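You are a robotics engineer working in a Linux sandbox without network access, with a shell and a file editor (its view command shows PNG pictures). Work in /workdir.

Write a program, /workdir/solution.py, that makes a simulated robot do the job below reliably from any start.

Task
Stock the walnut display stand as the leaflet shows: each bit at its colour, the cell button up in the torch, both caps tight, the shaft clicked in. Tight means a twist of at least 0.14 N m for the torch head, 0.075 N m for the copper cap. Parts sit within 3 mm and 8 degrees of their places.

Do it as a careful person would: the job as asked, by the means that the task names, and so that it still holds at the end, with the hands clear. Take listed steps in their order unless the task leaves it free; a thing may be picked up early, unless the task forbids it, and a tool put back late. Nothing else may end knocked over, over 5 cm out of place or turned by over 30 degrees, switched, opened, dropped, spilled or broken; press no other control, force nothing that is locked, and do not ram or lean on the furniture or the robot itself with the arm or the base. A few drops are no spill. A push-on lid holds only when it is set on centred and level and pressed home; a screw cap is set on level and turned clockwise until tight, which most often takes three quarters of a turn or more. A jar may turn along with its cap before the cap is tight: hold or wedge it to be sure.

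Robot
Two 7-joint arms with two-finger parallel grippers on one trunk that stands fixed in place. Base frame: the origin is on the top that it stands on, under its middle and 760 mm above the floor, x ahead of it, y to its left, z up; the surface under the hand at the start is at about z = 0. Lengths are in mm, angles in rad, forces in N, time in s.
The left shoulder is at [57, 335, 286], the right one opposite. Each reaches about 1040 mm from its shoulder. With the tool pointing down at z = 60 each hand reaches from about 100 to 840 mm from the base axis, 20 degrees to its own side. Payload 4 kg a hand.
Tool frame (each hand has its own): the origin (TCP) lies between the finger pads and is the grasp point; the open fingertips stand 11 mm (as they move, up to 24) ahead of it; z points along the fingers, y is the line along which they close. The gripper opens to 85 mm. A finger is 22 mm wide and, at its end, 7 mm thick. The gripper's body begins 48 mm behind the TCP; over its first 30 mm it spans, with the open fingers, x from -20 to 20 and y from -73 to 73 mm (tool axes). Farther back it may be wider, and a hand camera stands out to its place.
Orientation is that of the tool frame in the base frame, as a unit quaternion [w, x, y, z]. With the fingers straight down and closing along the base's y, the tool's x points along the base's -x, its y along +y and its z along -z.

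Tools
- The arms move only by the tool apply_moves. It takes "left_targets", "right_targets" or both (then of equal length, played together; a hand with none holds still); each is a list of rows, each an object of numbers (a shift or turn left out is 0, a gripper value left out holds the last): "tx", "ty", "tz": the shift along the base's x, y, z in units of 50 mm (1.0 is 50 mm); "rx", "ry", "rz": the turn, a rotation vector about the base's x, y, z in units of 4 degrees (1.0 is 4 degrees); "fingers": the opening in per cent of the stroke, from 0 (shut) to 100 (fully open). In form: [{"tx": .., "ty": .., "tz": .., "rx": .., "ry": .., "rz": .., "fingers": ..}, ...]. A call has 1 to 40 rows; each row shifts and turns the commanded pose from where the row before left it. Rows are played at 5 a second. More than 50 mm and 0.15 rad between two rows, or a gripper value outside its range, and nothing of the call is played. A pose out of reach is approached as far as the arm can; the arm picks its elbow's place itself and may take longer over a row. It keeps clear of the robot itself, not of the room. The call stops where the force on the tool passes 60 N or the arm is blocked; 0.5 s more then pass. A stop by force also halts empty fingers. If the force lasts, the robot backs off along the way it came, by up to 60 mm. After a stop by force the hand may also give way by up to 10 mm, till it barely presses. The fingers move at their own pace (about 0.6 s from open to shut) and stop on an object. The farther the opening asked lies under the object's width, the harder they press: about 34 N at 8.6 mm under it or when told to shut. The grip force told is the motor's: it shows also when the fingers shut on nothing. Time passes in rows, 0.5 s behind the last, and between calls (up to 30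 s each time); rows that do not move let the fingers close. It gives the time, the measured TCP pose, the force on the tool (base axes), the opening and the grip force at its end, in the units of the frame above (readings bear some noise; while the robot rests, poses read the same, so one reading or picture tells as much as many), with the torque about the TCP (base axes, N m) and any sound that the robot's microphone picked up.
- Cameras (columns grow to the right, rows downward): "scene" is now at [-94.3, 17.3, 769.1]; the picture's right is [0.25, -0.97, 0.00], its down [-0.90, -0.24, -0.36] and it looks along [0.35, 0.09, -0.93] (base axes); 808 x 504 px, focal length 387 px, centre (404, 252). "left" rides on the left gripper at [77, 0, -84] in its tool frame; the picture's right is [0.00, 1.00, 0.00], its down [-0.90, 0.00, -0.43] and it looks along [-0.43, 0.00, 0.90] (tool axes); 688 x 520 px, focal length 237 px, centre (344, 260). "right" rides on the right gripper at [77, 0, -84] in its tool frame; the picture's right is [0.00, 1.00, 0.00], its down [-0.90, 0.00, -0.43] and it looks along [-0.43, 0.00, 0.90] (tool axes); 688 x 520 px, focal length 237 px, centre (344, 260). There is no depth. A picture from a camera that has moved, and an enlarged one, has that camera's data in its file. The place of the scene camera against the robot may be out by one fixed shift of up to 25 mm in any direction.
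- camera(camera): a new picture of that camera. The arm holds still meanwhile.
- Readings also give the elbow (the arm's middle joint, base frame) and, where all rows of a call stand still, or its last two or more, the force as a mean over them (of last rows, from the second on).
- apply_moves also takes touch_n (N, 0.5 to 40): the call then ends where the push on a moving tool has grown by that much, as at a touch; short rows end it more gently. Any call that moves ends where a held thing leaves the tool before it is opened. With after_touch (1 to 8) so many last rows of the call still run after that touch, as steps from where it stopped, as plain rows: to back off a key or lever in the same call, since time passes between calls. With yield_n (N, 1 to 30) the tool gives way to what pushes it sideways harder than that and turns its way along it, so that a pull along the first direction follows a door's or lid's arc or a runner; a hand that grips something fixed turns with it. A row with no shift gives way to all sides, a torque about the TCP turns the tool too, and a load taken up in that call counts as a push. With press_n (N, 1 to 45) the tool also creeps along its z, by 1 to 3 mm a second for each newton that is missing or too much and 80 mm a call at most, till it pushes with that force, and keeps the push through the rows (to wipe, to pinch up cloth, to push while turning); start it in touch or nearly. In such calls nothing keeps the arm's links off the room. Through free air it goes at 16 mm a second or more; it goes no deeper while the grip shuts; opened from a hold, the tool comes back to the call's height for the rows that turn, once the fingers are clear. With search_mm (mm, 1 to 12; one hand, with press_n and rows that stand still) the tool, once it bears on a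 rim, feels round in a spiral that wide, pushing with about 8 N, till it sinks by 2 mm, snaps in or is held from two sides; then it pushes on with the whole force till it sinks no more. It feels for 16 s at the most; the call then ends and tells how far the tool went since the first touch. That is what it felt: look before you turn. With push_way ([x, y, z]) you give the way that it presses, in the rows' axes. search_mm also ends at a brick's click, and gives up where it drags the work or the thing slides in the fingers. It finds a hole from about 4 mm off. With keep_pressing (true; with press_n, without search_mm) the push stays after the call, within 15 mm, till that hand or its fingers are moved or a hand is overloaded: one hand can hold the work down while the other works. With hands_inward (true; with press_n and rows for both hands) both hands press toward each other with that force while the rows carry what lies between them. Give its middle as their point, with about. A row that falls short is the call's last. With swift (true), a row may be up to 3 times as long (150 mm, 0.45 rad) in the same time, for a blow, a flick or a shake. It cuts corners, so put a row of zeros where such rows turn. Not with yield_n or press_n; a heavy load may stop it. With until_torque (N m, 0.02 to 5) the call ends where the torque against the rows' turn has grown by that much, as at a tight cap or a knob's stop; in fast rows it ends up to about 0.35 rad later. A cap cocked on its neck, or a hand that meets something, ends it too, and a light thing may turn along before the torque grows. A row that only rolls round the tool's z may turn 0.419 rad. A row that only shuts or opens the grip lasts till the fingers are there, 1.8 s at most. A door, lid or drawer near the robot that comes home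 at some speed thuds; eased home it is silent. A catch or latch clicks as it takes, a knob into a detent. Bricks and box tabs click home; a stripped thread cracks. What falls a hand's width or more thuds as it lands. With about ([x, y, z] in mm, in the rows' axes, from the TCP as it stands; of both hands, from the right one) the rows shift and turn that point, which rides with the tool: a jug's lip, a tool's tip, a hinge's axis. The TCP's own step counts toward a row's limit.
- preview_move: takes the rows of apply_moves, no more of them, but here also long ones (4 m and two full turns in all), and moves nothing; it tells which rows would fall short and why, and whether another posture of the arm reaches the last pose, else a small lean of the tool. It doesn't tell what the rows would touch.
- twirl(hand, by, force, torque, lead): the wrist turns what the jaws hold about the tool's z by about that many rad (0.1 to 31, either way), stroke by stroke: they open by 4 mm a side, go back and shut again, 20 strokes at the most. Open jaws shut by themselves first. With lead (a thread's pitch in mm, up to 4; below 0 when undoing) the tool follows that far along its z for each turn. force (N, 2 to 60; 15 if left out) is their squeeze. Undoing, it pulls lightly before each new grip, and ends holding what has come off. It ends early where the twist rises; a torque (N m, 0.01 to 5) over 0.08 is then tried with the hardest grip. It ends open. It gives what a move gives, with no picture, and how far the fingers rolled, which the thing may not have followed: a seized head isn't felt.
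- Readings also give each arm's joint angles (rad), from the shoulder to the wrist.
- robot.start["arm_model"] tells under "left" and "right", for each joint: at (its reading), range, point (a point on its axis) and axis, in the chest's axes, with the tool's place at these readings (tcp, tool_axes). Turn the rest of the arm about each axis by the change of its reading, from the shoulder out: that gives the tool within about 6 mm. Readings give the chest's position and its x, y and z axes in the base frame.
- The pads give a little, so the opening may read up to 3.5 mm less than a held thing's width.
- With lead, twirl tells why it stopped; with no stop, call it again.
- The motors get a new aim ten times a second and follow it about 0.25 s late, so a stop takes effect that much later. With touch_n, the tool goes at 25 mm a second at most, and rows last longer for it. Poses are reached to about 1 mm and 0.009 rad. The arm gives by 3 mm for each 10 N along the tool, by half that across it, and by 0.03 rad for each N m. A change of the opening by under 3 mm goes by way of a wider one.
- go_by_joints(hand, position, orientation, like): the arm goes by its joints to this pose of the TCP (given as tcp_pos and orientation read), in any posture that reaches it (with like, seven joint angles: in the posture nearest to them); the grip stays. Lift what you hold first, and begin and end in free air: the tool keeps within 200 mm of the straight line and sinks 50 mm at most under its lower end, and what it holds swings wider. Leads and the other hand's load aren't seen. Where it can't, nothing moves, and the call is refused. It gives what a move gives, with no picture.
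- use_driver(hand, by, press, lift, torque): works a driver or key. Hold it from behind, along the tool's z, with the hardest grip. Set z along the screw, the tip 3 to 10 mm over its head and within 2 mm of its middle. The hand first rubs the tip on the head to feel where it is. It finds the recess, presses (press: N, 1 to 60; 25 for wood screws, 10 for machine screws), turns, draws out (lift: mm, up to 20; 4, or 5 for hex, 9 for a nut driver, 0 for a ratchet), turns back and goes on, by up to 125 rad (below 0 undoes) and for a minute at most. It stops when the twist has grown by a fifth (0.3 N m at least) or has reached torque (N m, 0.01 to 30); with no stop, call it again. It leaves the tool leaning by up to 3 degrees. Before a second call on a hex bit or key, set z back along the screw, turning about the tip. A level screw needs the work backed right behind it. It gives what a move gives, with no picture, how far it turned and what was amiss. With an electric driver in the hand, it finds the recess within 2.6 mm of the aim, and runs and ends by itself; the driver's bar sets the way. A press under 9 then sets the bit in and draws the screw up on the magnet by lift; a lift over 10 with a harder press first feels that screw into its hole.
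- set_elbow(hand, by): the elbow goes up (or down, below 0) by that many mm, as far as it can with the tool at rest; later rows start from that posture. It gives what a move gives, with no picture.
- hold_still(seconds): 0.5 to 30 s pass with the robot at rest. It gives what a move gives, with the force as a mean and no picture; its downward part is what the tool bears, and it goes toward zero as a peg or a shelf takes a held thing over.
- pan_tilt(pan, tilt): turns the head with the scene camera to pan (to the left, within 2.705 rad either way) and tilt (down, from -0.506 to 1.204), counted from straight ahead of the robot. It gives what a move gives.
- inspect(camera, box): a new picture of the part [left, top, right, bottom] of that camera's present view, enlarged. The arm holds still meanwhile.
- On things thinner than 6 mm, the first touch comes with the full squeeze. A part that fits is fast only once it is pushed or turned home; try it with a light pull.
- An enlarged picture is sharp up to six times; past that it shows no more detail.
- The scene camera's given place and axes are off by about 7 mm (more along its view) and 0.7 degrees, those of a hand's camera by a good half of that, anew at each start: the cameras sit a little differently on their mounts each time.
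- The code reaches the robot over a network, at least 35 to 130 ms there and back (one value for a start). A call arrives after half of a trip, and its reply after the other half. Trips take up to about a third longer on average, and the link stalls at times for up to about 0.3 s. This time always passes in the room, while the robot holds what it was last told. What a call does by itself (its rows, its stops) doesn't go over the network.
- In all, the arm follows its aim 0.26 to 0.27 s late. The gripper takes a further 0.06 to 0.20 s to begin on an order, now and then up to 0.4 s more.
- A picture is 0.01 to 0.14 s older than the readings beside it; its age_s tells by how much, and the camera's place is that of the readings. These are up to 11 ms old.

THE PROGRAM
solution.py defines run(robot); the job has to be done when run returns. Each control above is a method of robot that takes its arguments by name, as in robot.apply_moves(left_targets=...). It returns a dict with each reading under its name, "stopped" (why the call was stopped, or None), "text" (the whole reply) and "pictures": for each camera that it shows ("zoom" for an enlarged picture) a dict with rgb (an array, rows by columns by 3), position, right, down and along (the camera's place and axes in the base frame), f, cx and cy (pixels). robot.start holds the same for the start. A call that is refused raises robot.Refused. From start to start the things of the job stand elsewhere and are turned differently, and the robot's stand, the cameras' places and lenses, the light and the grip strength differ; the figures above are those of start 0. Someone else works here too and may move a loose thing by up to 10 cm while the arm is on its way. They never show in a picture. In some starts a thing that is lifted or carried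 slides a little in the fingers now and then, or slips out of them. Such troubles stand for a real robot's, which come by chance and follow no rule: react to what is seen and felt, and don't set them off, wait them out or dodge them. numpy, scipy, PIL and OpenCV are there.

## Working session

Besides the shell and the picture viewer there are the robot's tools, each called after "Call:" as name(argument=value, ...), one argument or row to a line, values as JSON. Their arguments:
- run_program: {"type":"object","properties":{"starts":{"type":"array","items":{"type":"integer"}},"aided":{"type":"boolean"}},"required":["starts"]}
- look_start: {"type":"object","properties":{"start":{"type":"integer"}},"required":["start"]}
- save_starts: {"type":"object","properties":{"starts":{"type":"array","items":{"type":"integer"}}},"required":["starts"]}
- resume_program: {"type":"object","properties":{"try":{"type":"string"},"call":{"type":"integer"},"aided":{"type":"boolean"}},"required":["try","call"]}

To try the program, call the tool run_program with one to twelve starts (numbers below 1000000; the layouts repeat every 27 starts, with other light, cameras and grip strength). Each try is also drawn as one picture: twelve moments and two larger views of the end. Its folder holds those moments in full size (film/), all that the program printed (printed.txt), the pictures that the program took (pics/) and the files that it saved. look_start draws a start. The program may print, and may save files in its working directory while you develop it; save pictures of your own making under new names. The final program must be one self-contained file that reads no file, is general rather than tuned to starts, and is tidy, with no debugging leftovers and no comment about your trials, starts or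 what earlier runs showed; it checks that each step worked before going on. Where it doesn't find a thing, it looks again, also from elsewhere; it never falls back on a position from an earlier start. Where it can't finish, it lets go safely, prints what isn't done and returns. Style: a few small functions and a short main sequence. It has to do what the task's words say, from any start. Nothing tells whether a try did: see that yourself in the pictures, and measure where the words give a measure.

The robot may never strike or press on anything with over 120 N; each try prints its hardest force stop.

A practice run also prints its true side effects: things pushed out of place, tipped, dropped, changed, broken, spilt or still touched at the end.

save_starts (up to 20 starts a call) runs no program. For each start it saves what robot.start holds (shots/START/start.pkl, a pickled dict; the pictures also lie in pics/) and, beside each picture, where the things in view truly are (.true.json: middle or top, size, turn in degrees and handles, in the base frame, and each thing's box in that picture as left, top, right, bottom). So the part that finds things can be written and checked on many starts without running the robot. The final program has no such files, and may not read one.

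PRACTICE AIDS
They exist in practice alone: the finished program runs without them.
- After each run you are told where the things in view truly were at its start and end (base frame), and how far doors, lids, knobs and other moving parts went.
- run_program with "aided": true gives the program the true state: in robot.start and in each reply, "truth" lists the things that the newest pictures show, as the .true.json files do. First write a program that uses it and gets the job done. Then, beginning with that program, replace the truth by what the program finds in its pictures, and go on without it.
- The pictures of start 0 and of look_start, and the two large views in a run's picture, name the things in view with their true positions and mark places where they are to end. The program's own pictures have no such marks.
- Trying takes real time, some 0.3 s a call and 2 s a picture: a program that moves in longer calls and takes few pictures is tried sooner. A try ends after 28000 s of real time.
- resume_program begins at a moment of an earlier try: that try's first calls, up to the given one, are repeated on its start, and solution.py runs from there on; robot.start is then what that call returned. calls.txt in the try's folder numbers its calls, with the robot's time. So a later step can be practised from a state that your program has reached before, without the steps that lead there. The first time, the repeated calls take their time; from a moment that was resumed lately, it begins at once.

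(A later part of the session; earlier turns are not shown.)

```bash
cd /workdir/dev && cat src/e_job.py
```

```text
# ---------------------------------------------------------------- what is where

TOURS = [[(340, 190), (450, 400), (210, 330)],      # x and sideways distance of the hands for overviews
         [(330, 480), (480, 250), (230, 110)]]
SURE = 0.3                                          # support that counts as seeing a thing


class Bench:
    """All that is known about the hands and the things on the table."""

    def __init__(self, robot):
        self.hands = [Hand(robot, "right"), Hand(robot, "left")]
        self.stand, *self.trays = make_boards()
        self.leaflet = make_leaflet()
        self.parts = make_parts(self.stand, *self.trays)
        self.clutter = None                         # while the table is yet to be looked over
        self.first_views, self.first_solids = [], []
        self.failures, self.done = [], []
        for part in self.parts[4:]:
            part.parent, part.local = part.tray, pose(*part.nest)

    def things(self):
        """The things whose place is known."""
        def is_known(thing):
            return not isinstance(thing, Thing) or thing.local is not None and is_known(thing.parent)

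        return [thing for thing in [self.stand, *self.trays, self.leaflet, *self.parts] if is_known(thing)]

    def riders(self, board):
        return [part for part in self.parts if part.parent is board and part.local is not None]

    def obstacles(self, but=None):
        resting = [thing for thing in self.things() if thing is not but and not isinstance(thing.parent, Hand)]
        return Obstacles(solids_of(resting), np.full(GROUND.shape[:2], 125) if self.clutter is None else self.clutter)

    def lose(self, thing, news="is not where it was"):
        if isinstance(thing, Part) and thing in self.things():
            thing.last = thing.middle
        thing.parent = thing.local = self.clutter = None
        raise Mishap(f"the {thing.name} {news}")

    def screen(self):
        """The leaflet's solids, which hide what is behind them."""
        return [] if self.leaflet.local is None else solids_of([self.leaflet])

    def bad_luck(self, hand, tool):
        """The cost of poses like those in or over which the hand has failed before."""
        return sum(cost for other, failed, cost in self.failures if other is hand
                   and norm((tool - failed)[:2, 3]) < 25 and norm((tool - failed)[:3, :3]) < 0.55)


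def park(bench, hand):
    if not hand.parked:
        travel(bench, hand, hand.parking)
        hand.parked = True


def make_room(bench, hand):
    """Parks the other hand."""
    park(bench, next(other for other in bench.hands if other is not hand))


def tour(bench, stations):
    """Takes both hands from station to station high over the table; gives each hand as it arrives."""
    for x, y in stations:
        for hand in sorted(bench.hands, key=lambda hand: hand.sign * hand.measured[1, 3]):
            target = pose(x, y * hand.sign, 390) @ DOWN
            if hand.is_contorted():
                hand.move(raised(hand.aim, max(390 - hand.aim[2, 3], 0)))
                hand.by_joints(target)
            travel(bench, hand, target, 85)
        yield from bench.hands


def overviews(bench, stations):
    return [hand.picture((145, 0, 543, 301)) for hand in tour(bench, stations)]


def enlargements(bench, stations, points):
    """For each point, enlarged pictures of it from those stations that have it in plain view."""
    views = [[] for _ in points]
    for hand in tour(bench, stations) if points else ():
        taken, eye = [], hand.pose @ hand.lens.pose
        for point, own in zip(points, views):
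            x, y, z = apply(inv(eye), point)
            sightline = np.linspace(point, eye[:3, 3], 50)
            is_clear = np.all(floor_under(sightline, bench.screen() + TRUNK) < sightline[:, 2])
            if is_clear and abs(x) < z and -z < y < 0.25 * z and len(own) < 5:
                view = next((view for view in taken if view.shows(point, 160)), None) or hand.look(point, 110)
                taken.append(view)
                own.append(view)
    return views


def close_views(bench, hand):
    """Pictures of the stand from three places, with the wrist turned three ways."""
    x, y = bench.stand.pose[:2, 3]
    make_room(bench, hand)
    views = []
    for wrist, aside in ((2.1, -40), (0, 0), (-2.1, 40), (-1, 0), (1, 40)):
        tools = [pose(max(x, 215), y + aside * hand.sign, 175, yaw) @ pose(30) @ DOWN for yaw in range(0, 360, 10)]
        tool = min(tools, key=lambda tool: abs(posture(hand.sign, tool)[6] - wrist))
        if len(views) < 3 and hand.can_reach(tool):
            travel(bench, hand, tool)
            views.append(hand.picture((165, 40, 523, 311)))
    return views


def calibrate(bench, views):
    """Learns how each camera sits on its hand from pictures of the stand; tells whether that worked."""
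    stand = bench.stand
    if not any(find_board([view], stand, lift=10) > 1.3 * SURE for view in views):
        return False
    rough, matches = raised(stand.pose, -stand.pose[2, 3]), []
    yaws = np.arctan2(rough[1, 0], rough[0, 0]) / DEG + np.arange(-6, 7, 3)
    for view in views + [view for hand in bench.hands for view in close_views(bench, hand)]:
        if find_board([view], stand, yaws=yaws, lift=10) > SURE and norm((stand.pose - rough)[:2, 3]) < 30:
            matches.append(Match(view, stand, [], 3))
    stand.local = rough
    views = [match.view for match in matches]
    if len(views) < 6:
        return False
    unknowns = [(stand, rigid(rough[:3, 3]), (20, 20, 0, 0, 0, 5))]
    unknowns += [(hand.lens, LENS, (5, 5, 5, 0.5, 0.5, 0.5)) for hand in bench.hands]
    adjust([(view, stand) for view in views], unknowns, [], (15, 3, 2, 1.5, 1), matches)
    if min(support([view], [stand], []) for view in views) > 0.8 * SURE:
        return True
    for hand in bench.hands:
        hand.lens.local = LENS
    return False


def find_boards(bench, views):
    """Confirms or finds the stand, the trays and the leaflet; those not seen become unknown."""
    taken = []
    for board in [bench.stand, *bench.trays, bench.leaflet]:
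        riders = bench.riders(board)
        yaws = range(-110, -69, 2) if board is bench.leaflet else range(0, 360, 3)
        score = 0 if board.local is None else slide(views, board, riders, (4, 2), 5, riders) + 0.08
        if score < 1.3 * SURE:
            score, board.local = max((score, board.local), (find_board(views, board, riders, taken, yaws), board.local),
                                     key=lambda fit: fit[0])
        if score < 0.75 * SURE:
            board.local = None
        else:
            taken.append(board)
    for hand in bench.hands if bench.leaflet in taken else ():
        sheet = [apply(bench.leaflet.pose, bench.leaflet.holes[0])]
        paper = np.vstack([view.rgb[view.mask(sheet, -5)] for view in views if view.lens is hand.lens])
        if len(paper) > 2000:
            white = np.percentile(paper, 60, axis=0)
            hand.lens.gains = white.mean() / white


def cues_for(bench, part, views, earlier):
    """Marks in the overviews what has changed since earlier ones, or else what may be the part by its looks."""
    parts = [thing for thing in bench.things() if isinstance(thing, Part)]
    ignored, cues = solids_of(parts) + bench.screen(), []
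    holes = [apply(board.pose, hole) for board in bench.things() if board not in parts for hole in board.holes]
    stand = solids_of({bench.stand} & set(bench.things()))
    for view, before in itertools.zip_longest(views, earlier):
        if before:
            small = [hole for hole in holes if np.ptp(hole, axis=0).max() < 36]
            cues.append(cue(view, novelty(view, before, bench.first_solids), ignored + small))
        elif part.colour:
            cues.append(cue(view, without_long_patches(view, likeness(view, part.colour), part), ignored + stand))
        else:
            cues.append(cue(view, without_long_patches(view, novelty(view), part), ignored + holes))
    return cues


def settle(bench, part):
    """Notes what a part that was found stands in, or that it lies flat if it all but does."""
    for parent, place in part.places(bench.things()):
        off = inv(parent.pose @ place) @ part.pose
        is_there = norm((apply(off, part.centre) - part.centre) / [3, 3, 6]) < 1 and off[2, 2] > 0.98
        if is_there and (part.turns > 1 or part.faces == 24 or off[0, 0] > 0.99):
            part.parent, part.local = parent, place
            return
    up = grip_frames(part)[0][:3, 2]
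    if up @ part.pose[2, :3] > np.cos(4 * DEG):
        middle = rigid(part.middle)
        flat = middle @ rigid(turn=np.cross(part.pose[:3, :3] @ up, [0, 0, 1])) @ inv(middle) @ part.pose
        lowest = apply(flat, part.corners)[:, 2].min()
        floor = min((0, 19, 32), key=lambda z: abs(z - lowest))
        if abs(floor - lowest) < 3.2:
            part.local = raised(flat, floor - lowest)


def leads_for(bench, part, views, cues):
    """The places that deserve a closer look for a part."""
    others = bench.things()
    spots = sightings(cues, part, others)
    for parent, place in part.places(others) if bench.first_views else ():
        part.parent, part.local = parent, place
        if support(views, [part], others) > 0.7 * SURE:
            spots = [part.middle] + [spot for spot in spots if norm(spot - part.middle) > 25]
    part.parent = part.local = None
    return spots


def search(bench, parts, views, earlier, stations, least):
    """Looks closely at the places where the overviews suggest each part; the clearest finds come first."""
    leads, finds, others = [], [], bench.things()
    for part in parts:
        cues = cues_for(bench, part, views, earlier)
        if not bench.first_views and part.tray in others:
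            part.parent, part.local = part.tray, pose(*part.nest)
            if outline_scores(cues, part, part.pose[None, :3, :3], part.middle[None], 1.5)[0] > 0.32:
                continue
            part.parent = part.local = None
        leads += [(part, cues, spot) for spot in leads_for(bench, part, views, cues)]
    for (part, cues, spot), close in zip(leads, enlargements(bench, stations, [spot for *_, spot in leads])):
        if len(close) > 1:
            finds.append((examine(cues, close, part, spot, others) * nearness(part, spot), part, part.pose))
            part.local = None
    for score, part, where in sorted(finds, key=lambda find: -find[0]):
        gaps = [norm(other.middle - apply(where, part.centre)) for other in parts if other.local is not None]
        if score > least and part.local is None and min(gaps, default=99) > 18:
            part.put(None, where)
            settle(bench, part)


def survey(bench, wanted, views=None):
    """Looks over the table, from further stations too, till the boards and the parts wanted are found."""
    bench.clutter = None
    views, stations = views or overviews(bench, TOURS[0]), TOURS[0]
    for attempt in range(0 if bench.first_views else 1, 3):
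        if attempt == 2:
            views, stations = views + overviews(bench, TOURS[1]), TOURS[0] + TOURS[1]
        find_boards(bench, views)
        search(bench, [part for part in wanted if part.local is None], views,
               bench.first_views * (attempt != 1), stations[::-1], (0.4, 0.46, 0.36)[attempt])
        missing = [thing.name for thing in [bench.stand, *bench.trays, bench.leaflet, *wanted] if thing.local is None]
        if not missing:
            break
        print("Not seen so far:", ", ".join(missing))
    bench.clutter = map_clutter(views, bench.things(), bench.screen())


def get_bearings(bench):
    """Calibrates the cameras and finds everything, keeping the first pictures to compare later ones with."""
    for _ in range(3):
        views = overviews(bench, TOURS[0])
        if calibrate(bench, views):
            survey(bench, bench.parts[:4], views)
            bench.first_views = views
            bench.first_solids = solids_of(thing for thing in bench.things() if isinstance(thing, Part))
            return
    raise Mishap("the stand cannot be made out")


def sight(bench, view, thing, least=SURE):
    """Refines the place of a thing from a close picture; tells whether it is there."""
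    before, others = thing.local, bench.things()
    if isinstance(thing, Part):
        score = refit([view], thing, others, 2 if thing.parent else 7)
    else:
        score = slide([view], thing, others, (4, 2, 1), 4, bench.riders(thing) if thing in bench.trays else ())
    if score < SURE:
        thing.local = before
    return score >= least


def look_down(bench, point):
    """A close picture of a point from above."""
    def cost(tool):
        return (strain(hand, tool) + obstacles.crowding(tool, 85) + norm(tool[:3, 3] - point) / 10
                + abs(posture(hand.sign, tool)[6] - hand.reading("joint angles")[6]))

    hand, obstacles = bench.hands[int(point[1] > 0)], bench.obstacles()
    make_room(bench, hand)
    travel(bench, hand, min((pose(point[0] + ahead, point[1], z, yaw) @ DOWN for ahead in (0, 100)
                             for z in (170, 240, 310) for yaw in range(0, 360, 30)), key=cost), 85)
    return hand.look(point, 100)


def reconsider(bench, view, part):
    """Checks in a close picture which way up and round a part is."""
    before = part.parent, part.local
    part.put(None, part.pose)
    if refit_loose(view, part, bench.things()) > 1.3 * SURE:
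        settle(bench, part)
    else:
        part.parent, part.local = before


def match_bits(bench, rail):
    """Gives each bit the hole in the rail whose dot has its colour."""
    view = look_down(bench, rail.middle)
    check_place(bench, view, rail)
    reconsider(bench, view, rail)
    if rail.parent is not rail.holder:
        raise Mishap("the bit rail is the wrong way round")
    dots = np.array([dot_colour(view, rail, x) for x, _ in RAIL_HOLES])
    bits = [part for part in bench.parts if part.holder is rail]
    view = look_down(bench, apply(rail.tray.pose, (0, -3, 30)))
    if not sight(bench, view, rail.tray):
        bench.lose(rail.tray)
    bands = [side_colour(view, bit) for bit in bits]
    seen = [support([view], [bit], bench.things()) for bit in bits]
    misfit = np.abs(np.subtract.outer(dots, bands)) - np.outer(1 - np.abs(dots), seen)
    places = [(bit.nest, bit.parent, bit.local) for bit in bits]
    for bit, dot, k in zip(bits, dots, linear_sum_assignment(misfit)[1]):
        bit.nest, bit.parent, bit.local = places[k]
        bit.colour = (np.angle(dot) / DEG, 20, 0.2) if abs(dot) > 0.5 else None


# ---------------------------------------------------------------- the steps

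def hover_over(tool, opening):
    """A pose above a grasp from which the camera sees the part and the fingers are clear of it."""
    lowest = apply(tool, hand_points(round(opening)))[:, 2].min()
    return raised(tool, max(70, 100 - lowest))


def check_place(bench, view, part):
    """Refines the place of a part, or of what it rides on, from a close picture."""
    if part.parent and not sight(bench, view, part.parent):
        bench.lose(part.parent)
    parent, local, score = part.parent, part.local, support([view], [part], bench.things())
    if parent is None or score < 1.3 * SURE:
        found = refit([view], part, bench.things(), 7) if parent else refit_loose(view, part, bench.things())
        if parent and (found < score + 0.08 or local[2, 3] < 10):   # what stands in a hole cannot shift
            part.local, found = local, max(score, found - 0.08)
        if found < 0.9 * SURE:
            bench.lose(part)
    if part.name == "compass" and part.pose[2, 2] > 0.9:
        part.local = part.local @ pose(yaw=needle_turn(view, part))


def shove(bench, part):
    """Pushes a part that the fingers cannot get round to where there is more room."""
    hand, start, end = Planner(bench, part).shove()
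    make_room(bench, hand)
    travel(bench, hand, hover_over(start, 0), 0)
    hand.move(start, 5, touch_n=4) or hand.move(end, 5, touch_n=10)
    hand.move(hover_over(hand.aim, 0), 15)
    bench.failures.append((hand, start, 20))
    bench.lose(part, "had to be pushed clear")


def approach(bench, part):
    """Plans, hovers over the part and looks, till the picture bears out the plan."""
    for _ in range(5):
        plan = plan_move(bench, part) or shove(bench, part)
        hand, assumed, span = plan.hand, part.pose, plan.grip.span
        tool = assumed @ plan.grip.tool
        spare = bench.obstacles().clearance(apply(hover_over(tool, span), hand_points(round(span + GAP))))
        travel(bench, hand, hover_over(tool, span), span + GAP + 2 * max(spare, 0))
        if "fall short" in hand.preview(path(hand.aim, raised(tool, -6))):
            bench.failures.append((hand, tool, 10))
            continue
        check_place(bench, hand.look(part.middle, 110 if part.parent else 25 + part.size.max() / 2), part)
        moved = inv(assumed) @ part.pose
        if norm(moved[:3, 3]) < 5 and norm(turn_of(moved)[:2 if part.faces == part.turns == 24 else 3]) < 10 * DEG:
            return plan
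    raise Mishap(f"the {part.name} cannot be got at")


def pick(bench, part, plan):
    """Lowers the fingers round the part, feeling for anything in the way, shuts them and lifts."""
    hand, above, tool, span = plan.hand, plan.hand.aim, part.pose @ plan.grip.tool, plan.grip.span
    heights, tips = part.heights, apply(tool, hand_points(round(span)))[:, 2].min()
    thin = tips < heights.min() + 1.3
    touched = (hand.play(path(hand.aim, raised(tool, heights.max() + 8 - tips), 5), span + GAP, touch_n=6)
               or hand.move(raised(tool, -1.5 * thin), 2.5 if thin else 5, touch_n=2.5 if thin else 4))
    blocked = hand.pose[2, 3] - tool[2, 3] > (1.8 if touched else 2.6) or not hand.is_at(tool)
    off = (inv(tool) @ hand.pose)[:3, 3] * [0.7, 0, 0.7]
    if not blocked:
        hand.grip(0)
    if blocked or not -4.5 < hand.opening - span < 3.5:
        hand.grip(span + GAP + 4)
        hand.move(raised(hand.aim, above[2, 3] - hand.aim[2, 3]), 15)
        bench.failures.append((hand, tool, 4))
        bench.lose(part, "was missed by the fingers")
    part.parent, part.local = hand, inv(plan.grip.tool @ rigid(off))
    hand.load, hand.hold, hand.span, hand.heard = part, part.local, hand.opening, ""
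    hand.move(raised(hand.aim, 20), 7)


def take_aim(bench, hand, goal, slid=None):
    """Looks at the load and the goal together; gives the tool's pose that puts the one in the other.

    slid is how much farther down than thought the load hangs, if a touch on the goal's rim has told that.
    """
    part, is_first = hand.load, slid is None
    mouth = apply(goal.pose, part.centre)
    mouth[2] = apply(goal.pose, part.corners)[:, 2].min() + goal.depth
    view = hand.look(mouth + [0, 0, 18], 100) if is_first else hand.look(mouth + [0, 0, 8], 50)
    if goal.parent and unit(view.eye[:3, 3] - mouth)[2] > 0.5:
        board = goal.parent.parent or goal.parent
        if is_first and not sight(bench, view, board):
            bench.lose(board)
        if goal.parent is not board:
            sight(bench, view, goal.parent)
    if not is_first and abs(slid) > 2:
        part.put(hand, raised(part.pose, -slid))
    fit_roll(view, part, bench.things(), is_first)
    if not is_first:
        fit_swing(view, part)
    return goal.pose @ inv(part.local)


def is_caught(hand, lift, reach):
    """Whether the load is in its hole or on its thread: lifted off any rim, it is then still held from the side."""
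    lifted = raised(hand.aim, lift)
    hand.move(lifted)
    held = hand.move(lifted @ pose(y=reach), reach / 3, touch_n=3)
    hand.move(lifted)
    return bool(held)


def press_home(hand, tool):
    """Presses on with a load that has begun to go in; a long one has its far end drawn off the rim first."""
    overhang = (hand.load.middle - hand.pose[:3, 3]) * [1, 1, 0]
    if norm(overhang) > 25 and hand.load.size[0] > 100:
        tool = rigid(-2 * unit(overhang)) @ tool
        hand.move(rigid(-2 * unit(overhang)) @ hand.aim, 1, touch_n=3)
    if hand.pose[2, 3] - tool[2, 3] > 1.2:
        hand.move(raised(tool, -3.5), 2.5, touch_n=10)


def has_gone_in(hand, goal, tool):
    """Whether the load is in its goal; if that rests on its having slid in the fingers, it is tried by feel."""
    if hand.pose[2, 3] - min(tool[2, 3], (goal.pose @ inv(hand.hold))[2, 3]) < goal.depth / 3:
        return True
    if not is_caught(hand, 2, 4.5):
        return False
    hand.move(raised(hand.aim, -6), 2, touch_n=8)
    return True


def click_in(hand, goal):
    hand.move(raised(hand.aim, -8 - goal.depth), 2.5, touch_n=22)
    return "snap" in hand.heard or "click" in hand.heard


def insert(bench, hand, goal, tool):
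    """Lowers the load into its goal. Where it lands on the rim, looks, lifts a little and aims again."""
    part = hand.load
    for aside in 0, 0, 0, 1.3, -1.3, 1.2j, -1.2j, 2.6, -2.6, 3.9, -3.9:  # mostly along the camera's view
        aside *= complex(*unit(((tool @ LENS)[:3, 3] - part.middle)[:2]))
        aimed = pose(aside.real, aside.imag) @ tool
        inside = raised(aimed, max(goal.depth - 3, -2.5))
        if not hand.move(raised(aimed, goal.depth + 3), 5, touch_n=5):
            hand.play(path(hand.aim, inside, 1.2) + path(inside, raised(aimed, -2.5 if goal.drop else -7), 2.5),
                      touch_n=5)
        if hand.pose[2, 3] - tool[2, 3] < goal.depth - 1.4:
            press_home(hand, aimed)
        short = hand.pose[2, 3] - tool[2, 3]
        if has_gone_in(hand, goal, tool):
            return click_in(hand, goal) if part.clicks and goal.parent is part.holder else True
        tool = take_aim(bench, hand, goal, short - goal.depth)
    return False


def set_on(bench, hand, goal, tool):
    """Lowers a cap on its neck. Where it lands on the rim, rubs it lightly round till the thread catches."""
    turns = np.arange(32)
    spiral = np.minimum(1 + turns / 8, 4.5) * np.exp(0.9j * turns)
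    for attempt in range(4):
        hand.move(raised(tool, goal.depth + 3), 5, touch_n=5) or hand.move(raised(tool, -7), 1.2, touch_n=4)
        short = hand.pose[2, 3] - tool[2, 3]
        if attempt:
            pressed = raised(hand.aim, -1.2)
            hand.play([pose(spot.real, spot.imag) @ pressed for spot in spiral] + [pressed])
        if is_caught(hand, 5.5, 6):
            return bool(hand.move(raised(tool, -7), 2, touch_n=4))
        tool = take_aim(bench, hand, goal, short - goal.depth)
    return False


def set_down(_bench, hand, goal, tool):
    """Lowers the load till it touches the table."""
    lowest = raised(tool, min((goal.pose @ inv(hand.hold) - tool)[2, 3], 0) - 7)
    hand.move(raised(tool, 3), 5, touch_n=5) or hand.move(lowest, 1.5, touch_n=5)
    return hand.pose[2, 3] - tool[2, 3] < 5


def let_go(hand):
    """Opens the fingers and draws the hand back."""
    hand.load = None
    hand.grip(hand.span + GAP + 1)
    hand.move(hover_over(hand.aim, hand.span), 15)


def put(bench, hand, goal):
    """Carries the load to a goal, puts it in and lets go."""
    part = hand.load
    lower = set_on if part.torque and goal.parent is part.holder else insert if goal.depth else set_down
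    for _ in range(2):
        travel(bench, hand, raised(goal.pose @ inv(part.local), goal.depth + SLIDE))
        if lower(bench, hand, goal, take_aim(bench, hand, goal)):
            part.parent, part.local = goal.parent, goal.local
            let_go(hand)
            return
        hand.move(raised(hand.aim, 10), 10)
    bench.failures.append((hand, hand.aim, 4))
    raise Mishap(f"the {part.name} does not go in")


def put_back(bench, hand, origin):
    """Returns the load to where it came from, or else lowers it till it touches something and lets go."""
    part = hand.load
    try:
        put(bench, hand, origin)
    except Mishap:
        if hand.load:
            hand.move(raised(hand.aim, -hand.aim[2, 3]), 5, touch_n=4)
            let_go(hand)
        bench.lose(part, "could not be put back")


def confirm(bench, hand, part):
    """Looks, if need be from two heights, whether a part that was let go is where it should be."""
    for least in 1.1 * SURE, 0.9 * SURE:
        view = hand.look(part.middle, 70)
        if tally([view], [part], bench.things())[1] < 40 or sight(bench, view, part, least):
            return
        hand.move(raised(hand.aim, 50))
    bench.lose(part)


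def carry(bench, part):
    """Takes a part one move nearer to its seat; if that fails, back to where it was."""
    plan = approach(bench, part)
    sunk = solids_of([part.parent])[0][:, 2].max() - part.heights.min() if part.parent else 0
    origin = Goal(part.parent, part.local, sunk * (sunk > 1))
    pick(bench, part, plan)
    try:
        put(bench, plan.hand, plan.goal)
    except Mishap:
        if plan.hand.load:
            put_back(bench, plan.hand, origin)
        raise
    if part.parent:
        confirm(bench, plan.hand, part)


def screw(bench, part):
    """Turns a cap that sits on its neck clockwise till it is tight."""
    obstacles, (span, _, length) = bench.obstacles(but=part), part.size
    grip = pose(z=part.holds[0] + 1) @ DOWN @ pose(z=-fingertip(span))

    def cost(hand, yaw):
        sweep = [part.pose @ pose(yaw=yaw - back) @ grip for back in range(0, 136, 45)]
        wrist = hand.sign * posture(hand.sign, sweep[0])[6]
        return (4 * hand.parked + abs(wrist + 1) + bench.bad_luck(hand, sweep[0])
                + sum(strain(hand, tool) + obstacles.crowding(tool, span + GAP) for tool in sweep))

    hand, yaw = min(itertools.product(bench.hands, range(0, 360, 20)), key=lambda way: cost(*way))
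    tool = part.pose @ pose(yaw=yaw) @ grip
    make_room(bench, hand)
    travel(bench, hand, hover_over(tool, span), span + GAP + 4)
    hand.move(raised(tool, length), 20)
    reason = hand.move(tool, 5, touch_n=4)
    for _ in range(4):
        reason = reason or hand.call("twirl", hand=hand.side, by=24, force=15, torque=part.torque, lead=1.5)
    sunk = tool[2, 3] - hand.measured[2, 3]
    hand.grip(span + GAP + 4)
    hand.move(hover_over(hand.aim, span), 15)
    if "torque asked for" not in (reason or ""):
        bench.failures.append((hand, tool, 4))
        bench.lose(part, "is not tight")
    part.local = raised(part.local, -np.clip(sunk, 0, 4))
    confirm(bench, hand, part)


def stock(bench, part):
    """Gets one part into its place, looking afresh after each mishap."""
    for _ in range(12):
        try:
            if bench.clutter is None or part not in bench.things():
                survey(bench, [part])
                if part in bench.things() and part.parent is None:
                    reconsider(bench, look_down(bench, part.middle), part)
            if not {part, bench.stand} <= set(bench.things()):
                return
            if part.parent is not part.holder:
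                carry(bench, part)
            if part.parent is part.holder:
                if part.torque:
                    screw(bench, part)
                if part.name == "bit rail" and part.tray in bench.things():
                    match_bits(bench, part)
                bench.done.append(part)
                return
        except Mishap as mishap:
            print(f"{part.name}: {mishap}")


def run(robot):
    bench = Bench(robot)
    try:
        get_bearings(bench)
        for part in bench.parts:
            if part.holder is bench.stand or part.holder in bench.done:
                stock(bench, part)
    except Mishap as mishap:
        print(mishap)
    for hand in bench.hands:
        with contextlib.suppress(Mishap):
            park(bench, hand)
    undone = [part.name for part in bench.parts if part not in bench.done]
    print("Not done: " + ", ".join(undone) if undone else "The stand is stocked.")
```

```bash
cd /workdir/dev && cat src/c_motion.py src/d_plan.py
```

```text
# ---------------------------------------------------------------- moving a hand

SLIDE = 33  # how far a load may slide down between the pads on its way


def path(start, end, step=40, whole_turns=0):
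    """Poses from start to end, a row apart: a straight line, a swing of the tool's z and a roll."""
    axis = np.cross(start[:3, 2], end[:3, 2])
    swing = unit(axis) * np.arctan2(norm(axis), start[:3, 2] @ end[:3, 2])
    roll = turn_of(inv(rigid(turn=swing) @ start) @ end)[2] + 2 * np.pi * whole_turns
    shift = (end - start)[:3, 3]
    count = int(np.ceil(max(norm(shift) / step, np.hypot(norm(swing), roll) / 0.145) - 0.01))
    poses = []
    for share in np.arange(1, count + 1) / max(count, 1):
        poses.append(rigid(turn=swing * share) @ start @ rigid(turn=(0, 0, roll * share)))
        poses[-1][:3, 3] = start[:3, 3] + shift * share
    return poses


def rows_through(poses):
    keys = "tx", "ty", "tz", "rx", "ry", "rz"
    return [dict(zip(keys, map(float, [*(b - a)[:3, 3] / 50, *turn_of(b @ inv(a)) / (4 * DEG)])))
            for a, b in zip(poses, poses[1:])]


class Hand:
    """One arm with its gripper and camera.

    pose is where the tool is. aim is where its rows count from: the robot does not tell it, and
    the tool scatters round it, the more so after long rows, so it is averaged over the moves since a stop.
    """

    def __init__(self, robot, side):
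        self.robot, self.side, self.sign = robot, side, 1 if side == "left" else -1
        self.lens = Lens(side + " camera", local=LENS)
        self.parking = pose(290, 520 * self.sign, 330, 150 * self.sign) @ DOWN
        self.reply, self.parked = robot.start, False
        self.load, self.hold, self.span = None, None, 0     # the part held; its pose and width as it was gripped
        self.pose, self.aim, self.moves, self.heard = self.measured, self.measured, 0, ""
        self.lens.compare(reported_pose(robot.start["pictures"][side]), self.measured)

    def reading(self, name):
        return self.reply[f"{self.side}_{name}"]

    @property
    def measured(self):
        w, *xyz = self.reading("orientation")
        return rigid(self.reading("tcp_pos"), Rotation.from_quat([*xyz, w]).as_rotvec())

    @property
    def opening(self):
        return self.reading("opening")

    def call(self, control, stride=20, **arguments):
        """Uses a control that ends with a step of about that stride; tells why it stopped, if it did."""
        try:
            self.reply = getattr(self.robot, control)(**arguments)
        except self.robot.Refused as refusal:
            self.aim, self.moves = self.pose, 1
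            return str(refusal)
        before, self.pose = self.pose, self.measured
        self.heard += self.reply.get("heard") or ""
        if self.reply["stopped"] or not self.is_at(self.aim):
            self.aim, self.moves = self.pose, 1
        elif norm((self.pose - before)[:3, 3]) > 2:
            weight = 1 / (1 + (stride / 20) ** 2)
            self.moves = min(self.moves + weight, 8)
            self.aim = blend(self.aim, self.pose, weight / self.moves)
        self.check_load()
        return self.reply["stopped"]

    def rows(self, rows, **guard):
        stride = 50 * norm([rows[-1].get(key, 0) for key in ("tx", "ty", "tz")])
        return self.call("apply_moves", stride, **{self.side + "_targets": rows}, **guard)

    def play(self, poses, opening=None, **guard):
        """Goes through poses; tells why it stopped, if it did."""
        for first in range(0, len(poses), 40):
            stretch = poses[first:first + 40]
            rows, self.aim = rows_through([self.aim, *stretch]), stretch[-1]
            if opening is not None:
                rows[len(rows) // 2]["fingers"] = min(opening / 0.85, 100)
            reason = self.rows(rows, **guard)
            if reason or not self.is_at(stretch[-1]):
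                return reason
        return None

    def move(self, target, step=40, **guard):
        return self.play(path(self.aim, target, step), **guard)

    def grip(self, opening):
        self.rows([{"fingers": min(opening / 0.85, 100)}])

    def check_load(self):
        """Notes the loss of what the hand should hold."""
        if self.load and self.opening < self.span / 2:
            part, self.load = self.load, None
            part.last, part.parent, part.local = part.middle, None, None
            raise Mishap(f"the {part.name} slipped out of the fingers")

    def is_at(self, target):
        off = inv(target) @ self.measured
        return norm(off[:3, 3]) < 6 and norm(turn_of(off)) < 0.04

    def preview(self, poses):
        return self.robot.preview_move(**{self.side + "_targets": rows_through([self.aim, *poses])})["text"]

    def can_reach(self, target, opening=85):
        """Whether the robot knows a posture that takes the tool there, clear of its own body."""
        if self.opening > opening + 3 and distances(target[None, :3, 3], footprints(TRUNK).T)[0].min() < 90:
            self.grip(opening)  # the preview goes by the fingers as they are
        poses = path(self.aim, raised(target, 120), whole_turns=self.way_round(target))[::-4][::-1]
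        text = self.preview([*poses, target])
        return "fall short" not in text or "another" in text

    def by_joints(self, target):
        """Goes to a pose in free air and takes the usual posture there."""
        *xyz, w = Rotation.from_matrix(target[:3, :3]).as_quat()
        self.aim, self.moves = target, 8
        self.call("go_by_joints", hand=self.side, position=target[:3, 3].tolist(),
                  orientation=[float(value) for value in (w, *xyz)],
                  like=unwound(posture(self.sign, target)).tolist())

    def is_contorted(self):
        """Whether the elbow or the wrist has strayed from the usual posture."""
        off = np.abs(self.reading("joint angles") - unwound(posture(self.sign, self.measured)))
        return (norm(self.reading("elbow") - elbow_for(self.sign, self.measured)) > 160
                or np.any(off[:6] > [1.6, 0.7, 1.6, 0.7, 1.6, 0.7]))

    def way_round(self, target):
        """The whole turns to add to the shortest roll so that the wrist stays within its range."""
        wanted = self.sign * (posture(self.sign, target)[6] - self.reading("joint angles")[6])
        return round((wanted - turn_of(inv(self.pose) @ target)[2]) / (2 * np.pi))

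    def picture(self, box):
        picture = self.robot.inspect(camera=self.side, box=[int(round(side)) for side in box])["pictures"]["zoom"]
        self.lens.compare(reported_pose(picture), self.measured)
        view = View(picture, self.lens, self.opening)
        self.pose = view.tool
        return view

    def look(self, point, half_width):
        """An enlarged picture of what lies round a point."""
        camera = self.robot.start["pictures"][self.side]
        x, y, z = apply(inv(self.measured @ self.lens.pose), point)
        size = np.array(camera["rgb"].shape[1::-1])
        half = size / 2 * np.clip(2 * camera["f"] * half_width / z / size[0], 1 / 6, 0.99)
        centre = np.clip([camera["cx"] + camera["f"] * x / z, camera["cy"] + camera["f"] * y / z], half, size - half)
        return self.picture([*centre - half, *centre + half])


def route(hand, target, obstacles):
    """Poses along a low way over to a target that keeps the hand and its load clear of everything."""
    points = hand_points(round(hand.opening))[::3]
    if hand.load:
        slid = raised(hand.pose @ hand.load.local, 10 - SLIDE)
        points = np.vstack([points, apply(inv(hand.pose) @ slid, hand.load.corners)])
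    heights = np.array([hand.aim[2, 3], target[2, 3]])
    start, end = raised(hand.aim, heights.min() - heights[0]), raised(target, heights.min() - heights[1])
    straight = [start, *path(start, end, 30 if hand.load else 38, hand.way_round(target))]
    shares, sideways = np.linspace(0, 1, len(straight)), unit(np.cross((end - start)[:3, 3], [0, 0, 1]))
    ways = []
    for bulge in (0, -40, 40, -80, 80) if len(straight) > 4 else (0,):
        poses = [rigid(bulge * np.sin(np.pi * share) * sideways) @ where for share, where in zip(shares, straight)]
        rise = obstacles.headroom(np.vstack([apply(where, points) for where in poses]))
        rises = np.interp(shares, (0, 1), np.maximum(heights - heights.min(), rise))
        poses = [raised(where, by) for where, by in zip(poses, rises)]
        if not bulge or min(slack(hand.sign, where) for where in poses) > 0.15:
            gap = obstacles.clearance(np.vstack([apply(where, points) for where in poses]))
            ways.append((max(rise, 0) * bool(hand.load) + abs(bulge) / 3 - 10 * gap, poses))
    return min(ways, key=lambda way: way[0])[1]


def glide(hand, target, obstacles, opening=None):
    """Takes a hand up, over and down to a pose by rows; tells whether it got there."""
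    corners = [hand.aim, *route(hand, target, obstacles), target]
    hand.play([where for start, end in zip(corners, corners[1:]) for where in path(start, end, 45)], opening)
    return hand.is_at(target)


def travel(bench, hand, target, opening=None):
    """Takes a hand to a pose in free air, changing the arm's posture where it is in the way."""
    if hand.parked:
        hand.parked, hand.moves = False, 0.2
    obstacles = bench.obstacles()
    if hand.is_contorted():
        hand.move(raised(route(hand, target, obstacles)[0], 70))
        hand.by_joints(hand.aim)
    if glide(hand, target, obstacles, opening):
        return
    way = route(hand, target, obstacles)
    up, over = (raised(end, max(way[0][2, 3], way[-1][2, 3]) + 90 - end[2, 3]) for end in (hand.aim, target))
    hand.move(up)
    hand.by_joints(over)
    if not hand.is_at(over):
        glide(hand, raised(hand.parking, 70), obstacles)
        hand.by_joints(hand.aim)
    if not glide(hand, target, obstacles, opening):
        bench.failures.append((hand, target, 10))
        raise Mishap(f"the {hand.side} hand cannot get there")
# ---------------------------------------------------------------- choosing a grasp

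LEANS = 0, 15, -15, 28, -28, 42, -42, 56    # of the tool, for a part that stays the same way up
TIPPING_LEANS = 25, 35, 45, 55, 65          # for one that is turned a quarter over on its way
WIDEST = 78                                 # that the fingers can take


@dataclass
class Goal:
    """Where a part is to rest: on what (None for the table) and in which pose on it."""
    parent: Thing
    local: np.ndarray
    depth: float = 0    # how far it is put in
    drop: float = 0     # how much farther it slides in when let go
    cost: float = 0

    @property
    def pose(self):
        """The part's pose when it is let go."""
        return raised(self.local if self.parent is None else self.parent.pose @ self.local, self.drop)


@dataclass
class Grip:
    tool: np.ndarray    # the tool's pose on the part
    span: float         # the part's width between the pads
    up: np.ndarray      # the part's own direction that is up when it is put down
    cost: float


@dataclass
class Plan:
    hand: Hand
    grip: Grip
    goal: Goal
    cost: float


def grip_frames(part):
    """Frames on a part whose z is up as it rests, and along whose y the fingers can close."""
    up = part.pose[2, :3]
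    if abs(up[2]) > 0.75:
        return [pose(pitch=0 if up[2] > 0 else 180) @ pose(yaw=360 * k / part.faces) for k in range(part.faces)]
    step = {2: 90, 6: 30, 24: 0.1}[part.faces]
    side = pose(yaw=step * round(np.arctan2(up[1], up[0]) / DEG / step), pitch=90)
    return [side @ pose(yaw=yaw) for yaw in (0, 90, 180, 270)]


def tip_level(corners, reach):
    """Where along an axis the fingertips end: by reach past the part's middle, or just short of its end."""
    low, middle = corners.min(), (corners.min() + corners.max()) / 2
    return max(low + 0.4 + 0.15 * (middle - low), middle - reach)


def keeping_holds(part, frame, corners):
    """Holds that keep a part the same way up: x and z of the fingertips' middle, lean and cost."""
    touching = corners[corners[:, 1] > corners[:, 1].max() - 0.2]
    holds, offsets, top, middle = part.holds, part.offsets, touching[:, 2].max(), 0
    if part.upset(frame[:3, 2]):
        middle, aside = (corners[:, 0].min() + corners[:, 0].max()) / 2, max(np.ptp(corners[:, 0]) / 4, 7)
        offsets = [by for by in aside * np.array([0, 0.5, -0.5, 1, -1])
                   if touching[:, 0].min() - 8 < middle + by < touching[:, 0].max() + 8]
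        holds = [tip_level(corners[:, 2], 9), top - 7]
    for lean, (rank, hold), offset in itertools.product(LEANS, enumerate(holds), offsets):
        sine, cost = np.sin(lean * DEG), 0.7 * rank + abs(offset) / 30
        if hold < top:
            yield middle + offset - sine * min((top - hold) / 3, 10), hold + 11 * abs(sine), lean, cost
        if hold < top - 17 and abs(lean) > 40:  # a shallower hold for tight places
            yield middle + offset, hold + 11 * abs(sine), lean, cost + 1.5


def tipping_holds(part, frame, corners, side):
    """The same for holds that tip a part over till the frame's x, or its opposite, is up."""
    along = side * corners[:, 0]
    touching = along[corners[:, 1] > corners[:, 1].max() - 0.2]
    for lean in TIPPING_LEANS:
        sine, cosine = np.sin(lean * DEG), np.cos(lean * DEG)
        low = tip_level(corners[:, 2], 22 * sine)
        bite = (corners[:, 2].min() + corners[:, 2].max()) / 2 - low
        holds = [*part.holds, part.depth + 1.5] if side * frame[2, 0] > 0.9 else []
        for hold in [*holds, tip_level(along, 22 * cosine)]:
            covered = hold + 22 * cosine + bite * np.array([-cosine / sine, sine / cosine])
            overlap = min(covered[1], touching.max()) - max(covered[0], touching.min())
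            if overlap > -0.5:
                yield side * (hold + 11 * cosine), low + 11 * sine, side * lean, 8 / (overlap + 2)


def grips(part):
    """The ways to hold a part as it rests, the best first."""
    found = []
    for frame in grip_frames(part):
        corners = apply(inv(frame), part.corners)
        span, y = np.ptp(corners[:, 1]), (corners[:, 1].min() + corners[:, 1].max()) / 2
        kinds = [(frame[:3, 2], keeping_holds(part, frame, corners))]
        if part.upset(frame[:3, 2]):
            kinds += [(side * frame[:3, 0], tipping_holds(part, frame, corners, side)) for side in (1, -1)]
        for up, holds in kinds if span < WIDEST else ():
            for x, z, lean, cost in holds:
                tool = frame @ pose(x, y, z, pitch=lean) @ DOWN @ pose(z=-fingertip(span))
                leans = np.arccos(np.clip(-np.array([part.pose[2, :3], up]) @ tool[:3, 2], -1, 1)) / DEG
                found.append(Grip(tool, span, up, cost + np.mean((leans / 15) ** 1.5) + span / 20))
    return sorted(found, key=lambda grip: grip.cost)


def strain(hand, tool):
    """0 if the arm takes a pose with ease, more as it gets awkward, and infinite if it cannot."""
    free = min(slack(hand.sign, tool), slack(hand.sign, raised(tool, 90)) + 0.05)
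    wrist = apply(tool, [0, 0, -WRIST])
    if free < 0.04 or norm((wrist - SHOULDER * [1, -hand.sign, 1])[:2]) < 150:
        return np.inf
    return 30 * max(0.45 - free, 0) ** 2 + max(-hand.sign * tool[1, 3] - 30, 0) / 60


def blindness(tool, goal):
    """0 if the hand's camera looks well down on a goal, more as its view gets grazing."""
    return 20 * max(0.5 - unit((tool @ LENS - goal.pose)[:3, 3] - [0, 0, goal.depth])[2], 0)


class Planner:
    """Weighs the ways to move one part while all else stays where it is."""

    def __init__(self, bench, part):
        self.bench, self.part, self.obstacles, self.costs = bench, part, bench.obstacles(but=part), {}

    def cost_at(self, hand, tool, span):
        key = hand.side, round(span), np.round(tool * [30, 30, 30, 1.5]).astype(int).tobytes()
        if key not in self.costs:
            cost = strain(hand, tool)
            self.costs[key] = cost if cost == np.inf else cost + self.obstacles.crowding(tool, span + GAP)
        return self.costs[key] + self.bench.bad_luck(hand, tool)

    def best(self, goals):
        """The easiest way to take the part to one of the goals; None if there is none."""
        best, least, goals = None, np.inf, sorted(goals, key=lambda goal: goal.cost)
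        ends = np.reshape([goal.pose for goal in goals], (-1, 4, 4))
        for grip, hand in itertools.product(grips(self.part), self.bench.hands):
            pick, cost = self.part.pose @ grip.tool, grip.cost + hand.parked
            fitting = np.abs(ends[:, 2, 2] - grip.up[2]) < 0.1
            if not fitting.any() or cost + goals[0].cost >= least or self.cost_at(hand, pick, grip.span) == np.inf:
                continue
            wrist = posture(hand.sign, pick)[6]
            cost += self.cost_at(hand, pick, grip.span) + 0.2 * abs(wrist - hand.reading("joint angles")[6])
            for goal, end in zip(itertools.compress(goals, fitting), ends[fitting] @ grip.tool):
                rolled = 1 - goal.pose[2, :3] @ grip.up
                total = cost + goal.cost + 12 * (rolled > 0.01) + 10 * rolled
                total += self.cost_at(hand, end, grip.span) if total < least else 0
                total += 0.2 * abs(wrist - posture(hand.sign, end)[6]) + blindness(end, goal) if total < least else 0
                if total < least:
                    best, least = Plan(hand, grip, goal, total), total
        return best

    def seats(self):
        """The seat in each way round; failing that, the part may be let go once it is a third in."""
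        part = self.part
        ways = [(part.depth, part.drop, 0)] + [(part.depth / 3, part.drop + part.depth * 2 / 3, 8)] * (part.depth > 5)
        return [Goal(part.holder, pose(*part.seat) @ pose(yaw=360 * k / part.turns), *way)
                for way in ways for k in range(part.turns)]

    def rests(self):
        """Poses in which the part could be set down on bare table, or back in its nest."""
        part, room = self.part, self.obstacles.room()
        frames = [frame for frame in grip_frames(part)[:4] if np.ptp(part.corners @ frame[:3, 1]) < WIDEST]
        ups = [frame[:3, axis] * side for frame in frames[:1 if abs(part.pose[2, 2]) > 0.75 else 2]
               for axis, side in ((2, 1), (0, 1), (0, -1))]
        for up, spot in itertools.product(np.unique(np.round(ups, 5) + 0, axis=0), list(free_spots(room, part))):
            turn = rigid(turn=Rotation.align_vectors([[0, 0, 1]], [up])[0].as_rotvec()) @ rigid(-part.centre)
            corners = apply(turn, part.corners)
            lowest, height = corners[:, 2].min(), np.ptp(corners[:, 2])
            slender = height / min(cv2.minAreaRect(corners[corners[:, 2] < lowest + height / 2, :2].astype("f"))[1])
            for yaw in range(0, 360, 30) if slender < 8.3 and part.upset(up) <= part.upset(part.pose[2]) else ():
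                where = pose(*spot, yaw) @ raised(turn, -lowest)
                if map_value(room, apply(where, [*part.corners, part.centre])).min() > 9:
                    yield Goal(None, where, cost=slender ** 2 / 8)
        yield Goal(part.tray, pose(*part.nest), 19 - apply(pose(*part.nest), part.corners)[:, 2].min())

    def detours(self):
        """The rests in each way round, with the cost of going on from them to the seat."""
        part, origin, goals, seats = self.part, (self.part.parent, self.part.local), [], self.seats()
        for rest in list(self.rests()):
            part.parent, part.local = rest.parent, rest.local
            onward = self.best(seats)
            cost = rest.cost + 4 + (onward.cost if onward else 40 + 20 * part.upset(part.pose[2]))
            goals += [Goal(rest.parent, rest.local @ pose(yaw=yaw), rest.depth, cost=cost)
                      for yaw in range(0, 360, 360 // min(part.faces, part.turns))]
        part.parent, part.local = origin
        return goals

    def shove(self):
        """A hand, and the first and last pose of its shut fingers as they push the part toward more room."""
        corners, room, ways = apply(self.part.pose, self.part.corners), self.obstacles.room(), []
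        hull = cv2.convexHull(corners[:, :2].astype(np.float32))[:, 0]
        outline = dotted(sides_of([level(hull, 0)]), 2)[0]
        for heading, length in itertools.product(range(0, 360, 10), (25, 50, 90, 140, 200)):
            way = pose(*self.part.middle[:2], corners[:, 2].min() + 1.5, heading)
            track = apply(way, np.outer(np.linspace(0, length, 20), [1, 0, 0]))
            if map_value(room, track).min() > 0 and 70 < track[-1, 0] < 520:
                along, aside, _ = apply(inv(way), outline).T
                gained = min(map_value(room, outline + length * way[:3, 0]).min(), 40)
                ways.append((length / 15 - gained, way @ pose(along[np.abs(aside) < 12].min()), length))
        for _, way, length in sorted(ways, key=lambda way: way[0])[:60]:
            options = []
            for hand, yaw, lean in itertools.product(self.bench.hands, range(0, 360, 90), (0, 25, -25)):
                tools = [way @ pose(x, 0, abs(lean) / 5, yaw, lean) @ DOWN @ pose(z=-fingertip(0))
                         for x in np.linspace(-18, length - 10, 4)]
                options.append((sum(self.cost_at(hand, tool, -GAP) for tool in tools), hand, tools[0], tools[-1]))
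            cost, *best = min(options, key=lambda option: option[0])
            if cost < 60:
                return best
        return self.bench.lose(self.part, "is where no hand can get at it")


def free_spots(room, part, count=6):
    """Bare places on the table, those at a handy distance from the robot first."""
    merit = np.minimum(room, 60) - np.abs(GROUND[..., 0] - 320) / 8 - norm(GROUND - part.middle, axis=2) / 30
    merit[(room < 25) | (np.abs(GROUND[..., 0] - 330) > 180) | (np.abs(GROUND[..., 1]) > 470)] = -np.inf
    while count and merit.max() > -np.inf:
        spot, count = GROUND[np.unravel_index(merit.argmax(), merit.shape)], count - 1
        merit[norm(GROUND - spot, axis=2) < 90] = -np.inf
        yield spot


def plan_move(bench, part):
    """The easiest move toward the seat whose two ends the robot says that it can reach, if there is one."""
    planner = Planner(bench, part)
    goals, detours = planner.seats(), None
    for _ in range(15):
        plan = planner.best(goals)
        if detours is None and (plan is None or plan.cost > 22):
            detours = planner.detours()
            goals += detours
            plan = planner.best(goals)
        if plan is None:
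            break
        make_room(bench, plan.hand)
        ends = (end @ plan.grip.tool for end in (part.pose, plan.goal.pose))
        beyond = next((tool for tool in ends if not plan.hand.can_reach(tool, plan.grip.span + GAP)), None)
        if beyond is None:
            return plan
        bench.failures.append((plan.hand, beyond, 100))
    return None
```

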